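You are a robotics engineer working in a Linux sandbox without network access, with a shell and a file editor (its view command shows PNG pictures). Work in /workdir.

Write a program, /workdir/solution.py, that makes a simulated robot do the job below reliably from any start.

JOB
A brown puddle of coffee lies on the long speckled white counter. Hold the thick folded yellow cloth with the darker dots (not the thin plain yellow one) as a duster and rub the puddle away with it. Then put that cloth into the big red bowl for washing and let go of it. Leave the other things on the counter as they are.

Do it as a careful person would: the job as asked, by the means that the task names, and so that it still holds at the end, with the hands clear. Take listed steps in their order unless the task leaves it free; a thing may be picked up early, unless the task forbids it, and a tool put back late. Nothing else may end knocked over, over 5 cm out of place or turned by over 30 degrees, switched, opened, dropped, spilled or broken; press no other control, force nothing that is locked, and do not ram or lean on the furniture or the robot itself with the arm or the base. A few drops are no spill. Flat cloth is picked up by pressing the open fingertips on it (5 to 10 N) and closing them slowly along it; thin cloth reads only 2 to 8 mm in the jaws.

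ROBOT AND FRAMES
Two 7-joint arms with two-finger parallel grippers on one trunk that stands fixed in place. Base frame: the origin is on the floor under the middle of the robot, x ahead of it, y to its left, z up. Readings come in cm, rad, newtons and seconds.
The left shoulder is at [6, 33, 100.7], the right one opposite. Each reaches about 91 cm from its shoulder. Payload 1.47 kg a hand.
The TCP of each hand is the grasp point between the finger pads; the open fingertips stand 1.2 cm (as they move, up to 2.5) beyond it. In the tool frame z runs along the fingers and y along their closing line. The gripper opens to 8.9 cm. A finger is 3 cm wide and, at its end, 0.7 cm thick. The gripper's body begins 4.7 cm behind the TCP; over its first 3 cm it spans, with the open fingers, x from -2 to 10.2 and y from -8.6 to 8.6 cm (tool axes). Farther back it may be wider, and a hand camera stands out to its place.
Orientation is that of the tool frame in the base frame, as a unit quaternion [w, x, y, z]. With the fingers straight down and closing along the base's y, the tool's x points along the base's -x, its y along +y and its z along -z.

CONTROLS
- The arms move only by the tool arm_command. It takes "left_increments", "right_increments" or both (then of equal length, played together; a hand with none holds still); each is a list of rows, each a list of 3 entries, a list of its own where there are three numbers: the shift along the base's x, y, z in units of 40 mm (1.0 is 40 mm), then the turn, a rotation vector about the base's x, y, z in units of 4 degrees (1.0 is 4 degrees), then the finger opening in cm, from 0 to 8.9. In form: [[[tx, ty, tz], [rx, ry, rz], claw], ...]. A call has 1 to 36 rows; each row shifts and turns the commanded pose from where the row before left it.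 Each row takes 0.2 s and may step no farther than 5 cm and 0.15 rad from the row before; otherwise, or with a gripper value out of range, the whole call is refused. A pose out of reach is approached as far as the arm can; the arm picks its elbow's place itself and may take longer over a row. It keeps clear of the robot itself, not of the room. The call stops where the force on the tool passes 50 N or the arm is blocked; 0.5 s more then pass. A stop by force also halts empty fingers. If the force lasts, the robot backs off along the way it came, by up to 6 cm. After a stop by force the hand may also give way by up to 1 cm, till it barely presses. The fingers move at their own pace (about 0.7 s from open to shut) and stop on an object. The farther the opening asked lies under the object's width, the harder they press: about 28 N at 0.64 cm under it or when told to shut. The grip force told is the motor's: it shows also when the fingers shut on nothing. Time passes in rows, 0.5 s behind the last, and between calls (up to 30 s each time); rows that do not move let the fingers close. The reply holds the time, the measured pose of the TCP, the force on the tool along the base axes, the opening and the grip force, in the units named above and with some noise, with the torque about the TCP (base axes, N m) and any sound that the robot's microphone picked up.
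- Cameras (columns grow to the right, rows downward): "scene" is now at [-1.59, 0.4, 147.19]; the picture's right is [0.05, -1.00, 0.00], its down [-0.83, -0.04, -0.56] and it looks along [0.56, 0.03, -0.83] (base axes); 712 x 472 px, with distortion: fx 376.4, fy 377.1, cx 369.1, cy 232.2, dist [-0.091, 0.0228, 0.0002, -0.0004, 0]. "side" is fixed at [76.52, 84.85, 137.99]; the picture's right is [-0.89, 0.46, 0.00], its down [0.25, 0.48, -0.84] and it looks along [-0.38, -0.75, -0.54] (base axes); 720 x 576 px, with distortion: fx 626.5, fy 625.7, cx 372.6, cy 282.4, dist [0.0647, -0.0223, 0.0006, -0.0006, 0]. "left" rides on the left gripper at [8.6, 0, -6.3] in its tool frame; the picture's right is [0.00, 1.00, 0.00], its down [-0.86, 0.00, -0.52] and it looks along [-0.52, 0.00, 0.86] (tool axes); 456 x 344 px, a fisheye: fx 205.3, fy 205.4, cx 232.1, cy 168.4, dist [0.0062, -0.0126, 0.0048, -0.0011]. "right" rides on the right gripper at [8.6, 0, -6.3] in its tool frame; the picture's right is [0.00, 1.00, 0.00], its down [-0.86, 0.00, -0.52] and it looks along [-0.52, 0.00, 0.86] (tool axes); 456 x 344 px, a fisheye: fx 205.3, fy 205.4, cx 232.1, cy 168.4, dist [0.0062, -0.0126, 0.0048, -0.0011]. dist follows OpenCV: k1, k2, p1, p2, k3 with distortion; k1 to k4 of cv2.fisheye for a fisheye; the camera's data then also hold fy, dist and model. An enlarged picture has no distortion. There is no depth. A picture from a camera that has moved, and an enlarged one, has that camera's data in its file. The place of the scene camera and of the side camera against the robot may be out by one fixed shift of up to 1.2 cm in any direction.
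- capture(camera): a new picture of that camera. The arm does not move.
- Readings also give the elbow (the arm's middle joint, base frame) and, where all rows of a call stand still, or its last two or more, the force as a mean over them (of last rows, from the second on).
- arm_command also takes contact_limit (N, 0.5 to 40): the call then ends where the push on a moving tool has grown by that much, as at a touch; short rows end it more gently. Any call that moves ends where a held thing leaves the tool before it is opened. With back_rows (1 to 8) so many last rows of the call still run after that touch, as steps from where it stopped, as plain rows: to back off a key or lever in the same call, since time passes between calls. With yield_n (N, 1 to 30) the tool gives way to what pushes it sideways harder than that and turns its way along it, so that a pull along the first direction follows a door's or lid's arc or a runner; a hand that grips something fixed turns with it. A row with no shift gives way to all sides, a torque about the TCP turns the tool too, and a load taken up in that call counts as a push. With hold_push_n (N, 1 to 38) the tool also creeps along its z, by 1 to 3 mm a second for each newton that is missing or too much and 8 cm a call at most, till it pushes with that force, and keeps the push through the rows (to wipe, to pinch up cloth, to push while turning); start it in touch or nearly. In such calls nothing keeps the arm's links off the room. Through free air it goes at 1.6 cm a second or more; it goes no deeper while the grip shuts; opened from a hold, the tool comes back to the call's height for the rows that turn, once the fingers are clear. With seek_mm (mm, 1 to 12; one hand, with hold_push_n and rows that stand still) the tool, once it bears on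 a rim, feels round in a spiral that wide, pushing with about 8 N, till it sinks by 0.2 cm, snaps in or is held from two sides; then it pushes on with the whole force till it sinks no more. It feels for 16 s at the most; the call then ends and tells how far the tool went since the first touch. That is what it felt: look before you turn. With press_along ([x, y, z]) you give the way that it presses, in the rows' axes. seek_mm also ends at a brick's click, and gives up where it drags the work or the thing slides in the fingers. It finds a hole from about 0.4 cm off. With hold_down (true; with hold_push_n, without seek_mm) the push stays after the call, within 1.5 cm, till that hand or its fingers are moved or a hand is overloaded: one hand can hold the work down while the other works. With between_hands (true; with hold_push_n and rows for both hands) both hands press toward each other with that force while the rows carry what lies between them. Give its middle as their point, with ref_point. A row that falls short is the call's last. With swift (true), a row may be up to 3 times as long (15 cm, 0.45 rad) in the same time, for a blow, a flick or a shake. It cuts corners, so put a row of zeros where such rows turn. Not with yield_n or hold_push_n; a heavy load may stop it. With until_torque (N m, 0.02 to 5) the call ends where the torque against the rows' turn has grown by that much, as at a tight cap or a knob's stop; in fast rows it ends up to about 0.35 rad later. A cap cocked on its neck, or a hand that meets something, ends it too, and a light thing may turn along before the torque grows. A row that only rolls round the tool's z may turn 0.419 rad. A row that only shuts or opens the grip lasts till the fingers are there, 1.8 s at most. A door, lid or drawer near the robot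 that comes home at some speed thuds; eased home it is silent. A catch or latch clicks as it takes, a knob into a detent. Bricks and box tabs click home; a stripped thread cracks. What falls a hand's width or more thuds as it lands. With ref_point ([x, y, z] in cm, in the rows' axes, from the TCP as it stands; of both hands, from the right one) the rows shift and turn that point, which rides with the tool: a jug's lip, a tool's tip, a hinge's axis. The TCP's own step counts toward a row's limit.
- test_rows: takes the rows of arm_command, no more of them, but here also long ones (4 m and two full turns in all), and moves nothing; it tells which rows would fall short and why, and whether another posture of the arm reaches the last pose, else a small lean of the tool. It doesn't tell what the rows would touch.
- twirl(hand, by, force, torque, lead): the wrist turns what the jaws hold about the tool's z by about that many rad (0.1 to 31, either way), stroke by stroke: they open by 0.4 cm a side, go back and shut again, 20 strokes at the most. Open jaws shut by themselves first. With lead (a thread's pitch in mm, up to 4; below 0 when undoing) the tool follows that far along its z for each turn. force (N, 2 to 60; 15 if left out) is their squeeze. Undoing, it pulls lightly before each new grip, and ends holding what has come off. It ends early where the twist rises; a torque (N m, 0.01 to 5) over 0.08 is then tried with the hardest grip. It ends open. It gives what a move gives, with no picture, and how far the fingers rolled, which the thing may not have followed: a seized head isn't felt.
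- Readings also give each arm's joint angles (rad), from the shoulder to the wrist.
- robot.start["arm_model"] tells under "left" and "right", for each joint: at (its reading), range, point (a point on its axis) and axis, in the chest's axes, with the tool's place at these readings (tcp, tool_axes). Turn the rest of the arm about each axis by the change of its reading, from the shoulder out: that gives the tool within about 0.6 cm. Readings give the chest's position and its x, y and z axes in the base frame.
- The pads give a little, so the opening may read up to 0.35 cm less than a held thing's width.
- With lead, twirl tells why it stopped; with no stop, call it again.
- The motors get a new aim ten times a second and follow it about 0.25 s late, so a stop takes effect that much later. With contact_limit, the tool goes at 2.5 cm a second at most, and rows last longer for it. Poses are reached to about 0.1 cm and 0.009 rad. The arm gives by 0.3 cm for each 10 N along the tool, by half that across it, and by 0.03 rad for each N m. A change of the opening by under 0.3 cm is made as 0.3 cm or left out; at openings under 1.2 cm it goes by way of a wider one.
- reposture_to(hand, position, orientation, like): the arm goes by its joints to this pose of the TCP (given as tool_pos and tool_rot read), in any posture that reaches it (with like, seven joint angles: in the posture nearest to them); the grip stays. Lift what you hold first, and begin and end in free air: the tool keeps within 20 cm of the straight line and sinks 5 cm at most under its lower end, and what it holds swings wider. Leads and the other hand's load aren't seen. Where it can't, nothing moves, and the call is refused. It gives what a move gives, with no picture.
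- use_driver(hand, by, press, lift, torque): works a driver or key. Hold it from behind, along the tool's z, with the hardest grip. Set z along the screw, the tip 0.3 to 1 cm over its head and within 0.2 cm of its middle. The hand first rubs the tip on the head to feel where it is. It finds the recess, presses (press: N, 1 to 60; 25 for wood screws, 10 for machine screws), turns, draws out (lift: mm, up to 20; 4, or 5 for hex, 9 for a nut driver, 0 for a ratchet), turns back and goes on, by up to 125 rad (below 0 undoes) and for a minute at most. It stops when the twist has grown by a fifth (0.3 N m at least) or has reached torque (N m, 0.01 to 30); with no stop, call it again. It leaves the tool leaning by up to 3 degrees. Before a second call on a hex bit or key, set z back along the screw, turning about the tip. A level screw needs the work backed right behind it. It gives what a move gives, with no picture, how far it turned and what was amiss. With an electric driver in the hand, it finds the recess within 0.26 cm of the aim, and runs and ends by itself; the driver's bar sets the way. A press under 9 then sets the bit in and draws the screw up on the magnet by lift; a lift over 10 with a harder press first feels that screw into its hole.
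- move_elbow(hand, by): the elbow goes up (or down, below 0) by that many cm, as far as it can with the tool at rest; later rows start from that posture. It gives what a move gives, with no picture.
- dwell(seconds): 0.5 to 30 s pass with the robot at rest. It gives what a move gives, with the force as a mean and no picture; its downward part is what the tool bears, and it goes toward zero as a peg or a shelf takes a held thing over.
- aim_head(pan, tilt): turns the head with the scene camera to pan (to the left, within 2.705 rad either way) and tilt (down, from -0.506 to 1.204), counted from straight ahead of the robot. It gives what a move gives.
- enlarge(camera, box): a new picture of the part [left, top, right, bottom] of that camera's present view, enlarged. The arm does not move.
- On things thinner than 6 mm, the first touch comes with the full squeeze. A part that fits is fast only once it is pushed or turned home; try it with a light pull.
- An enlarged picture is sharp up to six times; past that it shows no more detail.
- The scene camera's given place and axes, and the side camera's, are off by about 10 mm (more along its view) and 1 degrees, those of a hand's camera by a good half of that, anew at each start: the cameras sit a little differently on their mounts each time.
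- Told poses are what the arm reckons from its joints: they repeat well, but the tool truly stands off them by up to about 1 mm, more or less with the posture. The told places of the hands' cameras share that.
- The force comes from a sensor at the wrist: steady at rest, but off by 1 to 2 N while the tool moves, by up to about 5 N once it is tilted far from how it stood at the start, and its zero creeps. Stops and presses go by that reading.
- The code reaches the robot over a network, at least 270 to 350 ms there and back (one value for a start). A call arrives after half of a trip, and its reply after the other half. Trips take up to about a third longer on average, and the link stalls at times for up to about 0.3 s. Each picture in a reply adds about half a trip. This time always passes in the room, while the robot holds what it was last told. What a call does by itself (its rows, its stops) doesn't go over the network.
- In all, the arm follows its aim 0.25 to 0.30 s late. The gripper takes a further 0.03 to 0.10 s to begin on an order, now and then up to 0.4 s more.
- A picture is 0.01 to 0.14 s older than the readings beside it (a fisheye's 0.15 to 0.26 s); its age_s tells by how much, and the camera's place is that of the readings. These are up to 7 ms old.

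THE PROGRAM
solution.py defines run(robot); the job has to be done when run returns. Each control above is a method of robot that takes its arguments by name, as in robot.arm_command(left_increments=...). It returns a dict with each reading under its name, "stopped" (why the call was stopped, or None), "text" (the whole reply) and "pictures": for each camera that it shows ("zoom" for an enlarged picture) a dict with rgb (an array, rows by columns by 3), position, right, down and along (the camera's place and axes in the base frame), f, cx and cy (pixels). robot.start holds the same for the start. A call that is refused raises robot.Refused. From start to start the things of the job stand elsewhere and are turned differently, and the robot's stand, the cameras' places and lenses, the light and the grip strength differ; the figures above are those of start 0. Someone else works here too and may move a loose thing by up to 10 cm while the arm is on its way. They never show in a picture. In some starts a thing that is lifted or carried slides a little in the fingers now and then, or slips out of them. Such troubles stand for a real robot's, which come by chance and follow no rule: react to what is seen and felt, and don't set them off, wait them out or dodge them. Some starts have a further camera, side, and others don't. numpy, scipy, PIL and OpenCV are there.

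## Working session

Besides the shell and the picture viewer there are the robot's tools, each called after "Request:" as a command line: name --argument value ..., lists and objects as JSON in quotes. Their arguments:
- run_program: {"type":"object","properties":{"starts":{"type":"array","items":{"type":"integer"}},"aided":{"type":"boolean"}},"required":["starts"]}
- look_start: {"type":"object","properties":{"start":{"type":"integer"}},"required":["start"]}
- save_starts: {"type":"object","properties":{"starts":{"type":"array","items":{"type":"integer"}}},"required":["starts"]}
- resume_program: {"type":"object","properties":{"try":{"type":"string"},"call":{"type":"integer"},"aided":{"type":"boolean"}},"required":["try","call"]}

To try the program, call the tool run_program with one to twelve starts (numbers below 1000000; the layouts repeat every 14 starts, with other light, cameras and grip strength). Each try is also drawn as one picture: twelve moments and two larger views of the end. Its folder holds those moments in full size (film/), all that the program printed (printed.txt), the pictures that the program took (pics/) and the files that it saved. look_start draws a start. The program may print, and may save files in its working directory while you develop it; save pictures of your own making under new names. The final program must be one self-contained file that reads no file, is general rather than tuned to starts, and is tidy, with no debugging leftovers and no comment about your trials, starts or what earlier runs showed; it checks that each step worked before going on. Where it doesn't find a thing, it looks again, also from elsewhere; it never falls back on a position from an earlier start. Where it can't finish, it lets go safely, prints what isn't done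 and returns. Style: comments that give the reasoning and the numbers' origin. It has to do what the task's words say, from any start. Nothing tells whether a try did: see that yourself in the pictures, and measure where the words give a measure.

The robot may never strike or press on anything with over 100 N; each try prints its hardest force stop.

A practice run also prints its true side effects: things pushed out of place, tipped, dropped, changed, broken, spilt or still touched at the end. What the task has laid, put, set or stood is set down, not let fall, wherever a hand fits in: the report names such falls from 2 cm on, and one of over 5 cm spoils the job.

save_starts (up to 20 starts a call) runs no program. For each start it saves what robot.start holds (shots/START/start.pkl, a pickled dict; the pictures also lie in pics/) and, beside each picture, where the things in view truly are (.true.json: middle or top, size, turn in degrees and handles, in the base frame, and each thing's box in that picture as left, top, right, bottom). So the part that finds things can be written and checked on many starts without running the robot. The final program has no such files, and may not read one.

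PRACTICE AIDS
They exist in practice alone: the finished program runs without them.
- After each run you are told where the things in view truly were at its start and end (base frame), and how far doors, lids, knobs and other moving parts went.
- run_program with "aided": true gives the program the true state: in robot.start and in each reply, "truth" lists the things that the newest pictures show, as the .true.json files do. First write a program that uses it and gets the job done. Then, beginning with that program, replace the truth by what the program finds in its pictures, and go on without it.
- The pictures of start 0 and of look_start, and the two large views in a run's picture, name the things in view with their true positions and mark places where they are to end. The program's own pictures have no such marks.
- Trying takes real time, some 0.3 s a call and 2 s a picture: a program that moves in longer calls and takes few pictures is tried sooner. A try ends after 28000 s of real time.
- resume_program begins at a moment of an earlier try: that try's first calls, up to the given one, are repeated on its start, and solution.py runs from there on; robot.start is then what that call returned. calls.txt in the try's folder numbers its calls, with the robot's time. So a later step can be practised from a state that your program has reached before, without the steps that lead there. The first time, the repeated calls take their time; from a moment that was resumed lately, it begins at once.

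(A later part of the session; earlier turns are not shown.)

```bash
cd /workdir && cat main.py
```

```text
"""Rub the coffee puddle away with the dotted yellow cloth, then lay the cloth in the red bowl.

The folded cloth is too thick and stiff to be pinched up from above. So the right hand slides it
until it overhangs the counter's front edge; the left hand takes it there by its faces, rubs with
it and lays it in the bowl, while the right hand's camera watches from the side.

Lengths are in cm, angles in degrees and forces in N, in the base frame unless said otherwise.
"""
from collections import namedtuple

import cv2
import numpy as np
from scipy.spatial.transform import Rotation as Rot

# Measured sizes of the things; where they lie is always taken from the pictures.
CLOTH_SIDE, CLOTH_THICK = 16.4, 2.0
BOWL_RADIUS, BOWL_HEIGHT = 11.1, 9.1
FREE_STRIP = 26                 # the other things stand at least this far behind the counter's edge

# From the robot's description.
OPEN = 8.9
CAMERA = (8.6, 0, -6.3)         # the hand camera in the tool frame
WORKSPACE = (20, 100, -85, 85)  # x and y ranges that the arms reach ahead of the trunk

OVERHANG = 2.9                  # room for a finger pad; from about 4.5 on the cloth droops
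GRIP_PITCH = 30                 # the fingers' slope: flat enough to slip under the cloth
WIPE_PITCH = 60                 # steep enough to bend the cloth's free part onto the counter
CARRY = BOWL_HEIGHT + 20.5      # TCP over the counter: the cloth hangs 18 under it and clears the rim
# A posture of the right arm with its elbow outward, which leaves the middle to the left arm.
ELBOW_OUT = [1.95, -0.8, -2.2, 1.35, 0.6, 1.73, -1.9]

# Depth is the extent that lies nearer to x, width the other; yaw is within 45 degrees either way.
Cloth = namedtuple('Cloth', 'centre yaw depth width flat dots points')


class Setback(Exception):
    """A step failed in a way that looking again and taking the cloth anew can mend."""


class Unfinished(Exception):
    """The job cannot go on."""


# ---------------------------------------------------------------- seeing

def project(pic, points):
    """Pixel columns and rows of points in space (OpenCV's lens models), and which are in view."""
    d = points - pic['position']
    x, y, z = d @ pic['right'], d @ pic['down'], d @ pic['along']
    k = pic.get('dist')
    r = np.hypot(x, y) + 1e-9
    angle = np.arctan2(r, z)
    if pic.get('model') == 'fisheye':
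        bent = angle * np.polyval([k[3], k[2], k[1], k[0], 1], angle ** 2)
        a, b = x / r * bent, y / r * bent
    else:
        a, b = x / np.maximum(z, 0.1), y / np.maximum(z, 0.1)
        if k is not None:
            r2 = a * a + b * b
            gain = np.polyval([k[4], k[1], k[0], 1], r2)
            a, b = (a * gain + 2 * k[2] * a * b + k[3] * (r2 + 2 * a * a),
                    b * gain + 2 * k[3] * a * b + k[2] * (r2 + 2 * b * b))
    u, v = pic['f'] * a + pic['cx'], pic.get('fy', pic['f']) * b + pic['cy']
    rows, cols = pic['rgb'].shape[:2]
    # The fisheye's image circle ends just beyond 1.07 rad.
    seen = (angle < 1.07) & (u >= 0) & (u <= cols - 1) & (v >= 0) & (v <= rows - 1)
    return u.astype(np.float32), v.astype(np.float32), seen


def white_of(pic):
    """The colour of white in this picture: that of its brightest nearly grey parts."""
    px = cv2.blur(pic['rgb'], (5, 5))[::3, ::3].reshape(-1, 3).astype(np.float32) + 1
    px = px[px.min(1) > 0.7 * px.max(1)]
    if len(px) < 100:
        return np.float32([220, 220, 220])
    return np.median(px[px.sum(1) >= np.percentile(px.sum(1), 70)], axis=0)


def around(point, reach):
    """The square area about a point, as x and y ranges."""
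    return point[0] - reach, point[0] + reach, point[1] - reach, point[1] + reach


class Plan:
    """A picture redrawn as a true-to-scale plan of the level at height z, with white made 1."""

    CELL = 0.2  # about a hand camera's pixel at working distance

    def __init__(self, pic, z, area):
        self.x, self.y = np.meshgrid(np.arange(area[0], area[1], self.CELL),
                                     np.arange(area[2], area[3], self.CELL), indexing='ij')
        u, v, self.seen = project(pic, np.dstack([self.x, self.y, np.full_like(self.x, z)]))
        self.rgb = cv2.remap(pic['rgb'], u, v, cv2.INTER_LINEAR) / white_of(pic)
        self.rgb[~self.seen] = 0
        self.hue, self.sat, self.val = cv2.split(cv2.cvtColor(self.rgb, cv2.COLOR_RGB2HSV))
        # The hues of cloth, coffee and bowl, each with half the way to the next as its spread.
        self.yellow = self.coloured(53, 14, 0.3)
        self.brown = self.coloured(25, 14, 0.35)
        self.red = self.coloured(0, 13, 0.45)

    def coloured(self, hue, spread, saturation):
        return (abs((self.hue - hue + 180) % 360 - 180) < spread) & (self.sat > saturation) & (self.val > 0.2)

    def blur(self, image, cm):
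        return cv2.GaussianBlur(image.astype(np.float32), (0, 0), cm / self.CELL)

    def disc(self, radius):
        n = 2 * round(radius / self.CELL) + 1
        return cv2.getStructuringElement(cv2.MORPH_ELLIPSE, (n, n))

    def grow(self, mask, cm):
        """The mask widened by that much, or narrowed where it is negative."""
        return (cv2.dilate if cm > 0 else cv2.erode)(mask.astype(np.uint8), self.disc(abs(cm))) > 0

    def blobs(self, mask, least, most):
        """The mask's patches with an area in that range (cm2), rid of pinholes and thin strands."""
        mask = self.grow(self.grow(self.grow(mask, 0.4), -1.0), 0.6)
        count, labels, stats, _ = cv2.connectedComponentsWithStats(mask.astype(np.uint8))
        areas = stats[:, cv2.CC_STAT_AREA] * self.CELL ** 2
        return [labels == i for i in range(1, count) if least < areas[i] < most]

    def points(self, mask):
        return np.column_stack([self.x[mask], self.y[mask]]).astype(np.float32)


def find_cloth(pic, top, area=WORKSPACE, least_dots=10):
    """The yellow patch with the most dots. The cloth shows 5 x 5; grain fakes a few on a plain one."""
    plan = Plan(pic, top + CLOTH_THICK, area)
    light = plan.rgb[..., 0] + plan.rgb[..., 1]
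    found = []
    for blob in plan.blobs(plan.yellow, 60, 600):  # from a quarter of the cloth to twice its area
        # Dots lie 3 apart: each is the darkest place within 1, and darker than the cloth around it.
        inner = plan.grow(blob, -1.4)
        shade = plan.blur(light, 0.3) * plan.blur(inner, 1.2) / (plan.blur(light * inner, 1.2) + 1e-6)
        dots = np.count_nonzero(inner & (shade < 0.99) & (shade == cv2.erode(shade, plan.disc(1.0))))
        points = plan.points(blob)
        centre, size, angle = cv2.minAreaRect(points)
        yaw = (angle + 45) % 90 - 45
        depth, width = size if round((angle - yaw) / 90) % 2 == 0 else size[::-1]
        flat = max(abs(depth - CLOTH_SIDE), abs(width - CLOTH_SIDE)) < CLOTH_THICK
        if dots >= least_dots:
            found.append(Cloth(np.array(centre), yaw, depth, width, flat, dots, points))
    return max(found, key=lambda cloth: cloth.dots, default=None)


def find_edge(pic, top, area):
    """The x of the counter's front edge: the strongest straight step up to 6 cm of white."""
    plan = Plan(pic, top, area)
    # Everything darker than the floor counts as floor, so that the robot's black foot makes no step.
    light = plan.blur(plan.val, 0.2).clip(0.7, 1.0)
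    usable = plan.grow(plan.seen & (plan.sat < 0.25), -0.6)
    rows = len(plan.x)
    best, edge = 0.08, None  # the speckle, averaged along 8 cm (40 cells), makes smaller steps
    for slope in np.arange(-0.1, 0.101, 0.01):
        row = np.round((plan.x - area[0] - slope * (plan.y - plan.y.mean())) / plan.CELL).astype(int)
        ok = usable & (row >= 0) & (row < rows)
        count = np.bincount(row[ok], minlength=rows)
        profile = np.bincount(row[ok], light[ok], rows) / np.maximum(count, 1)
        for i in range(4, rows - 30):
            step = profile[i:i + 4].mean() - profile[i - 4:i].mean()
            if step > best and count[i - 4:i + 30].min() > 40 and profile[i + 2:i + 30].min() > 0.75:
                best, edge = step, area[0] + (i - 0.5) * plan.CELL
    return edge


def find_bowl(pic, top, area=WORKSPACE):
    """The middle of the bowl: of a circle at rim height that is red inside and not red outside."""
    plan = Plan(pic, top + BOWL_HEIGHT, area)
    n = int((BOWL_RADIUS + 1.5) / plan.CELL)
    r = np.hypot(*np.mgrid[-n:n + 1, -n:n + 1]) * plan.CELL - BOWL_RADIUS
    inside, outside = (r > -1.5) & (r <= 0), (r > 0) & (r <= 1.5)
    ring = inside / inside.sum() - outside / outside.sum()
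    score = cv2.filter2D(plan.red.astype(np.float32), -1, ring, borderType=cv2.BORDER_CONSTANT)
    at = np.unravel_index(score.argmax(), score.shape)
    # The score is the share of the rim that shows; a hand may hide over half of it.
    return np.array([plan.x[at], plan.y[at]]) if score[at] > 0.35 else None


def find_puddle(pic, top, area=WORKSPACE):
    """The points of the puddle: a brown patch wider than a comb, with bare counter all round it."""
    plan = Plan(pic, top, area)
    bare = (plan.sat < 0.2) & (plan.blur(plan.val, 0.5) > 0.6)
    found = []
    for blob in plan.blobs(plan.brown, 15, 250):
        surroundings = plan.grow(blob, 3.5) & ~plan.grow(blob, 1.5) & ~plan.yellow
        if plan.grow(blob, -2.2).any() and bare[surroundings].mean() > 0.8:
            found.append(plan.points(blob))
    return max(found, key=len, default=None)


def find_film(pic, top, spot):
    """The points near the spot where coffee still tints the counter: it takes more blue than green."""
    plan = Plan(pic, top, around(spot, 10))
    counter = plan.seen & ~plan.grow(plan.yellow | plan.red, 1.5) & (plan.blur(plan.val, 0.5) > 0.3)
    green, blue = (plan.blur(plan.rgb[..., i] * counter, 0.6) for i in (1, 2))
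    tint = 1 - blue / (green + 1e-6)
    inner = np.hypot(plan.x - spot[0], plan.y - spot[1]) < 7.5
    # Speckle and grain alone stray by up to 0.025 from the tint of the counter farther out.
    return plan.points(counter & inner & (tint > np.median(tint[counter & ~inner]) + 0.03))


def crossing(rays):
    """The point nearest to all rays, each given as origin and direction."""
    across = [np.eye(3) - np.outer(d, d) / (d @ d) for _, d in rays]
    return np.linalg.solve(sum(across), sum(a @ origin for a, (origin, _) in zip(across, rays)))


# ---------------------------------------------------------------- moving

def pointing_down(yaw=0.0):
    """Fingers down; at yaw 0 they close along y, at yaw 90 along x with the camera on the right."""
    return Rot.from_euler('z', yaw, degrees=True) * Rot.from_quat([0, 1, 0, 0])


def pointing_ahead(pitch, yaw=0.0):
    """Fingers ahead and sloping down by pitch, one above the other, with the camera on the right."""
    return Rot.from_euler('yz', [pitch - 90, yaw], degrees=True) * pointing_down(90)


def fingertip(opening):
    """The lower fingertip in the tool frame. It swings on an arc: 1.2 beyond the TCP open, 2.5 shut."""
    return np.array([0, opening / 2, np.sqrt(5.5 ** 2 - (opening / 2 - 0.9) ** 2) - 3.0])


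def jaw_pose(tip, opening, yaw=0.0):
    """The gripping hand's position, turn and opening that put its lower fingertip at tip."""
    turn = pointing_ahead(GRIP_PITCH, yaw)
    return np.array(tip) - turn.apply(fingertip(opening)), turn, opening


class Arm:
    """One arm, with its last readings and the finger opening last asked of it."""

    def __init__(self, robot, side):
        self.robot, self.side = robot, side
        self.note(robot.start)
        self.home = self.pos
        self.claw = OPEN

    def note(self, reply):
        self.pos = np.array(reply[self.side + '_tool_pos'], float)
        self.rot = Rot.from_quat(np.roll(reply[self.side + '_tool_rot'], -1))
        self.width = reply[self.side + '_gripper_width']

    def follow(self, poses, step, settle=0, **options):
        """Go through the poses, step cm a row, after settle still rows; tell why it stopped, if so."""
        pos, rot, claw = self.pos, self.rot, self.claw
        rows = [[[0, 0, 0], [0, 0, 0], claw]] * settle
        for goal, turn, opening in poses:
            shift, spin = np.array(goal, float) - pos, (turn * rot.inv()).as_rotvec(degrees=True)
            # A row may turn 8.6 degrees, and the fingers keep up with 0.8 a row.
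            n = int(np.ceil(max(1, np.linalg.norm(shift) / step, np.linalg.norm(spin) / min(6.5, 3.5 * step),
                                abs(opening - claw) / 0.8)))
            rows += [[(shift / n / 4).tolist(), (spin / n / 4).tolist(), float(c)]
                     for c in np.linspace(claw, opening, n + 1)[1:]]
            pos, rot, claw = pos + shift, turn, opening
        self.claw = claw
        for i in range(0, len(rows), 36):
            reply = self.robot.arm_command(**{self.side + '_increments': rows[i:i + 36]}, **options)
            self.note(reply)
            if reply['stopped']:
                return reply['stopped']
        return None

    def go(self, goal, turn=None, opening=None, step=4.0, slack=0.8):
        """Go straight to a pose, and check that the hand got there with what it holds."""
        pose = goal, self.rot if turn is None else turn, self.claw if opening is None else opening
        for _ in range(3):
            stopped = self.follow([pose], step)
            self.check_hold()
            if np.linalg.norm(self.pos - goal) < slack:
                return
            if stopped and 'left the tool' not in stopped:  # the opening tells if it really has left
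                break
        raise Setback(f'the {self.side} hand did not get to {np.round(goal)}: {stopped or "out of reach"}')

    def reposture(self, goal, turn, like):
        """Go to a pose in about that posture, or else in any."""
        try:
            self.note(self.robot.reposture_to(hand=self.side, position=[float(c) for c in goal],
                                              orientation=np.roll(turn.as_quat(), 1).tolist(), like=like))
        except self.robot.Refused:
            self.go(goal, turn, slack=6)

    def feel(self, shift, limit=3, step=0.3):
        """Creep by shift until a touch, and tell if there was one. 3 N is just over the sensor's error."""
        return self.follow([(self.pos + shift, self.rot, self.claw)], step, contact_limit=limit) is not None

    def grip(self, opening):
        self.claw = opening
        self.follow([], 1, settle=3)

    def holds_cloth(self):
        return self.claw == 0 and self.width > CLOTH_THICK / 2

    def check_hold(self):
        if self.claw == 0 and not self.holds_cloth():
            raise Setback('the cloth is not in the fingers')

    def look(self):
        return self.robot.capture(camera=self.side)['pictures'][self.side]


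# ---------------------------------------------------------------- the job

class Job:
    def __init__(self, robot):
        self.robot = robot
        self.left, self.right = Arm(robot, 'left'), Arm(robot, 'right')
        self.top = self.edge = None                  # the counter's height and the x of its front edge
< truncated lines 312-361 >
...follow_bowl(self, pic, slack=0):
        """Note where the bowl stands now, if that differs by more than this view's error."""
        bowl = find_bowl(pic, self.top, around(self.bowl, 30))
        if bowl is not None and np.linalg.norm(bowl - self.bowl) > slack:
            self.bowl = bowl

    def look_at_cloth(self):
        """See cloth and edge in one picture from over the edge, so that the camera's error cancels."""
        turn = pointing_down(-30)  # mid-range for the right wrist
        for _ in range(4):
            y = self.cloth[1]
            self.right.go([self.edge + 2, y, self.top + 28] - turn.apply(CAMERA), turn, OPEN, slack=6)
            pic = self.right.look()
            cloth = find_cloth(pic, self.top, around(self.cloth, 30), least_dots=5)  # it may lie doubled
            if cloth is None:
                self.cloth = self.search('dotted cloth', lambda view: find_cloth(view, self.top)).centre
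                continue
            self.cloth = cloth.centre
            if abs(cloth.centre[1] - y) < 6:
                self.edge = find_edge(pic, self.top, (self.edge - 4, self.edge + 10, y - 22, y + 22)) or self.edge
                puddle = find_puddle(pic, self.top, around(self.puddle.mean(0), 15))
                if puddle is not None and len(puddle) > 0.75 * len(self.puddle):  # not hidden, not half wiped
                    self.puddle = puddle
                return cloth
        raise Setback('the cloth was not seen from above')

    def look_into_bowl(self):
        """Look down with the left hand, note whether the cloth is in the bowl, and give the cloth."""
        pic, y = self.left.look(), self.left.pos[1]
        self.follow_bowl(pic)
        # In the bowl it leans on the wall, on average about 3 higher than on the counter.
        cloth = find_cloth(pic, self.top + 3, (self.edge - 10, self.edge + FREE_STRIP + 6, y - 30, y + 30), 0)
        self.placed = cloth is not None and np.linalg.norm(cloth.centre - self.bowl) < BOWL_RADIUS / 2
        return cloth

    # -------- the steps

    def touch_down(self, arm, spot, yaw, above):
        """Set the fingertips on the spot, feeling the last way from that height; tell if they touch."""
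        arm.go([*spot, self.top + 14], pointing_down(yaw))
        arm.go([*spot, self.top + above])
        return arm.feel([0, 0, -1.5 - above])

    def drag(self, arm, shift, yaw):
        """Slide what is under the fingertips; the pads hold the cloth better than the counter does."""
        arm.follow([(arm.pos + [*shift, 0], pointing_down(yaw), arm.claw)], 1.2, settle=3, hold_push_n=7)

    def slide_cloth_to_edge(self):
        """Lay the cloth square to the edge and overhanging it, just right of the puddle."""
        arm, length = self.right, CLOTH_SIDE
        for attempt in range(10):
            cloth = self.look_at_cloth()
            near, far = cloth.centre[0] - cloth.depth / 2, cloth.centre[0] + cloth.depth / 2
            y = min(self.puddle[:, 1].min() - CLOTH_SIDE / 2 - 2.5, self.bowl[1] - 24)
            miss = np.array([self.edge - OVERHANG - near, y - cloth.centre[1]])
            if near > self.edge:
                length = cloth.depth
            elif miss[0] > 1.5 or cloth.depth < length - 2.5:
                # It droops, and stays so until it has been drawn wholly back onto the counter.
                miss[0] = self.edge + CLOTH_SIDE + 3 - far
            if self.top_felt and abs(miss[0]) < 0.6 and abs(miss[1]) < 2.5 and abs(cloth.yaw) < 7:
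                return cloth

            if cloth.flat:  # press on its middle, and turn the wrist evenly about a yaw it is easy in
                x, yaw = max(min(cloth.centre[0], self.edge + 16), near + 4), -22 + cloth.yaw / 2
            else:           # fingers slide off a heap's slope, and pulling at a side opens it out
                x, yaw = (near + 2.5, cloth.centre[0], far - 3)[attempt % 3], cloth.yaw
            x = np.clip(x, self.edge + 3, self.edge + FREE_STRIP - 6)
            # The TCP meets a flat cloth 3.2 over the counter, whose seen height may be off by 3.
            touched = self.touch_down(arm, [x, cloth.centre[1]], yaw, 4.5 if self.top_felt and cloth.flat else 9)
            top = self.top if self.top_felt else arm.pos[2] - fingertip(OPEN)[2] - CLOTH_THICK
            # If someone has moved the cloth by over 3 meanwhile, a finger may be on the bare counter.
            under = find_cloth(arm.look(), top, around(arm.pos, 22), least_dots=0)
            if touched and under is not None and np.linalg.norm(under.centre - cloth.centre) < 3:
                self.top, self.top_felt = top, True
                lag = 0.3 * miss / max(np.linalg.norm(miss), 0.3)  # arm and pads give before it slides
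                self.drag(arm, miss + lag, yaw - cloth.yaw)
                self.cloth = cloth.centre + miss
            arm.go(arm.pos + [0, 0, 6])
        raise Unfinished('the cloth does not come to lie on the edge')

    def check_cloth_stays(self, cloth):
        """Make sure from the side, where the view is good to about 2, that the cloth lies as it did."""
        now = find_cloth(self.right.look(), self.top, around(cloth.centre, 25), least_dots=0)
        if now is None or np.linalg.norm(now.centre - cloth.centre) > 3 or abs(now.yaw) > 12:
            raise Setback('the cloth has been moved')

    def grip_cloth(self, cloth):
        """Take the overhanging side of the cloth between the left fingers."""
        arm, top, y = self.left, self.top, cloth.centre[1]
        self.follow_bowl(arm.look())
        # From here the right camera sees cloth, puddle and bowl past the left arm.
        sideways = Rot.from_euler('x', 75, degrees=True) * pointing_down(-90)
        self.right.reposture([self.edge + 8, y - 22, top + 30], sideways, ELBOW_OUT)
        self.right.go([self.edge + 17, y - 22, top + 27], sideways, slack=6)

        # Come down before the overhang, yawed to keep the wrist off the right shoulder, until the lower
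        # fingertip is level with the counter's front face and the upper one is over the cloth.
        gap, low = 7.0 if cloth.flat else OPEN, top - 2.7
        arm.go([self.edge - 5, y + 14, top + 25], pointing_ahead(90), gap)
        arm.go([self.edge - 8, y + 3, top + 17], pointing_ahead(50, -15), step=3)
        arm.go(*jaw_pose([self.edge - 7, y, low], gap, -15), step=3)
        self.check_cloth_stays(cloth)
        arm.go(*jaw_pose([self.edge - 2, y, low], gap), step=1)
        if not arm.feel([4, 0, 0]):
            raise Setback("the counter's edge was not felt")

        # The lower fingertip rises just clear of the felt face, lifts the cloth's side and slips
        # farther under it, while the jaws narrow to the cloth's thickness.
        edge = (arm.pos + arm.rot.apply(fingertip(gap)))[0]
        arm.follow([jaw_pose([edge - 0.4, y, low + 0.3], gap), jaw_pose([edge - 0.4, y, top + 1.0], gap - 2.4),
                    jaw_pose([edge + 0.8, y, top + 1.4], gap - 3.8), jaw_pose([edge + 0.8, y, top + 1.5], gap - 5)], 0.6)
        arm.grip(0)
        arm.check_hold()
        if cloth.flat:
            self.check_cloth_stays(cloth)
        self.taken = True

    def rub(self):
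        """Rub to and fro along the counter, over the whole puddle and then wherever a film is left."""
        arm, spot, start = self.left, self.puddle.mean(0), self.left.pos[1]
        # The part of the cloth that bears on the counter lies half a cloth ahead of the TCP,
        # and it begins to bear when the TCP is about 6 over the counter.
        ahead, lanes, reach = CLOTH_SIDE / 2, (1.5, 1.5, 0, -1.5, -1.5), 5
        arm.go([spot[0] + lanes[0] - ahead, start, self.top + 6.2], pointing_ahead(WIPE_PITCH), step=0.8)
        arm.feel([0, 0, -3])
        for trip in range(14):
            pic = self.right.look()
            self.follow_bowl(pic, slack=4)
            if trip < len(lanes):
                lane = lanes[trip]
            else:
                film = find_film(pic, self.top, spot) - spot
                self.clean = len(film) < 10  # 0.4 cm2
                if self.clean:
                    break
                lane = np.clip(np.percentile(film[:, 0], (85, 50, 15)[trip % 3]), -4, 4)
                reach = max(reach, film[:, 1].max() + 2)
            # Turn where the cloth's middle has passed the puddle, or before its side meets the bowl.
            end = min(spot[1] + reach, self.bowl[1] - BOWL_RADIUS - CLOTH_SIDE / 2)
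            x, z = spot[0] + lane - ahead, arm.pos[2]
            arm.follow([([x, end, z], arm.rot, 0), ([x, start, z], arm.rot, 0)], 1.5, settle=2,
                       hold_push_n=6, press_along=[0, 0, -1])
            arm.check_hold()
        self.rubbed = True

    def lower_into_bowl(self):
        """Lower the hanging cloth into the middle of the bowl until it bears on it."""
        arm, rim, carry = self.left, self.top + BOWL_HEIGHT, self.top + CARRY
        ahead = 3.0  # from the sloping fingers the cloth's lower side hangs this far ahead of the TCP
        for _ in range(6):
            aim = self.bowl
            arm.go([aim[0] - ahead, aim[1], carry], step=2.5)
            self.bowl = self.search('red bowl', lambda pic: find_bowl(pic, self.top), [arm.look()])
            if np.linalg.norm(self.bowl - aim) > 1.2:
                continue
            before = find_bowl(self.right.look(), self.top, around(self.bowl, 30))
            arm.go([self.bowl[0] - ahead, self.bowl[1], carry - 2], step=1.5)
            arm.feel([0, 0, rim + 1.5 - arm.pos[2]], limit=6, step=0.5)  # the hand itself stays over the rim
            arm.check_hold()
            after = find_bowl(self.right.look(), self.top, around(self.bowl, 30))
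            moved = before is not None and after is not None and np.linalg.norm(after - before) > 4
            if arm.pos[2] < rim + 6 and not moved:  # two thirds of the cloth are in
                return
            arm.go([*arm.pos[:2], carry], step=2)
            if not moved:  # it hangs straighter than thought and has met the near wall
                ahead -= 2
        raise Setback('the cloth does not go down into the bowl')

    def put_in_bowl(self):
        """Carry the cloth along the middle of the free strip, where a slip does no harm, and set it in."""
        arm, x, carry = self.left, self.edge + FREE_STRIP / 2 - 1, self.top + CARRY
        # The left arm reaches this height only near the middle; the rising cloth must miss the bowl.
        y = min(self.puddle[:, 1].mean() - 4, self.bowl[1] - 26)
        arm.go([x, y, carry], pointing_ahead(WIPE_PITCH), step=2, slack=2)
        arm.go([x, self.bowl[1] - 4, carry], step=2.5)
        self.lower_into_bowl()
        arm.grip(2 * CLOTH_THICK)
        arm.go(arm.pos + [-4, 0, 12], step=1.5)  # back along the fingers, so that they slip off the cloth
        arm.go([self.bowl[0] - 4.5, self.bowl[1], carry])
        self.look_into_bowl()
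        if not self.placed:
            raise Setback('the cloth is not in the bowl')

    # -------- mending setbacks

    def fetch_back(self):
        """Find a lost cloth; tuck it in if it is on the bowl, or draw it to where the right hand works."""
        arm, y = self.left, self.left.pos[1]
        arm.go([*arm.pos[:2], self.top + CARRY], opening=2 * CLOTH_THICK, slack=6)
        for _ in range(5):
            # Turned so, the hand has its slim side to the bowl, and its camera looks to the left.
            arm.go([self.edge + FREE_STRIP / 2, max(y - 6, -5), self.top + CARRY], pointing_down(90))
            cloth = self.look_into_bowl()
            if self.placed or cloth is None:
                return
            self.cloth = cloth.centre
            if cloth.centre[1] < min(0, self.bowl[1] - 24):  # the open right hand misses rim and left arm
                return
            if abs(cloth.centre[1] - y) > 10:
                y = cloth.centre[1]
                continue
            distance = np.linalg.norm(cloth.points - self.bowl, axis=1)
            if np.median(distance) < BOWL_RADIUS:
                arm.go([*cloth.points[distance < np.median(distance)].mean(0), self.top + BOWL_HEIGHT + 8])
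                arm.feel([0, 0, -11.5], limit=5, step=0.5)  # the gripper's body stays over the rim
            else:  # the bowl is light: press on the half that is farther from it
                spot = cloth.points[distance > np.median(distance)].mean(0)
                spot[0] = np.clip(spot[0], self.edge + 3, self.edge + FREE_STRIP - 6)
                if self.touch_down(arm, spot, 90, BOWL_HEIGHT + 3):
                    self.drag(arm, [self.edge + 11, min(-5, self.bowl[1] - 30)] - cloth.centre, 90)
            arm.go([*arm.pos[:2], self.top + BOWL_HEIGHT + 8])
            y = arm.pos[1]

    def let_go(self):
        """Lay the cloth on the counter if it is held, and take the left hand home."""
        arm, high = self.left, self.top + CARRY
        if arm.holds_cloth() and arm.pos[2] > self.top + 8:
            x, y = self.edge + FREE_STRIP / 2, min(self.puddle[:, 1].mean(), self.bowl[1] - 26)
            way = [*arm.pos[:2], high], [x, y, high], [x, y, self.top + 16], [x - CLOTH_SIDE / 2, y, self.top + 6.2]
            arm.follow([(point, arm.rot, 0) for point in way], 2)
        if arm.claw == 0:
            arm.grip(7.0)
        if arm.pos[2] < self.top + 8:  # a finger may be under the cloth
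            arm.go([self.edge - 8, *arm.pos[1:]], step=1.5, slack=3)
        if arm.pos[2] < self.top + 24:
            arm.go([*arm.pos[:2], self.top + 25], pointing_ahead(90), step=3, slack=6)
        arm.go(arm.home, pointing_down(), OPEN, slack=10)

    def work(self):
        """Do the steps in their order; after a setback take the cloth anew and go on with what is left."""
        for _ in range(6):
            try:
                self.grip_cloth(self.slide_cloth_to_edge())
                if not self.rubbed:
                    self.rub()
                self.put_in_bowl()
            except Setback as why:
                print(f'Setback: {why}.')
                if self.taken and not self.left.holds_cloth():
                    self.fetch_back()
                self.taken = False
                self.let_go()
            if self.placed:
                return

    def withdraw(self):
        """Leave both hands empty and well over the counter."""
        if self.top is not None:
            self.let_go()
            self.right.go([*self.right.pos[:2], max(self.right.pos[2], self.top + 20)], slack=6)


def run(robot):
    job = Job(robot)
    try:
        job.survey()
        job.work()
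    except (Setback, Unfinished, robot.Refused) as why:
        print(f'Stopped: {why}.')
    try:
        job.withdraw()
    except (Setback, robot.Refused) as why:
        print(f'The hands are not fully drawn back: {why}.')
    if not job.clean:
        print('Not done: the puddle is not wholly rubbed away.')
    if not job.placed:
        print('Not done: the cloth is not in the bowl.')
```

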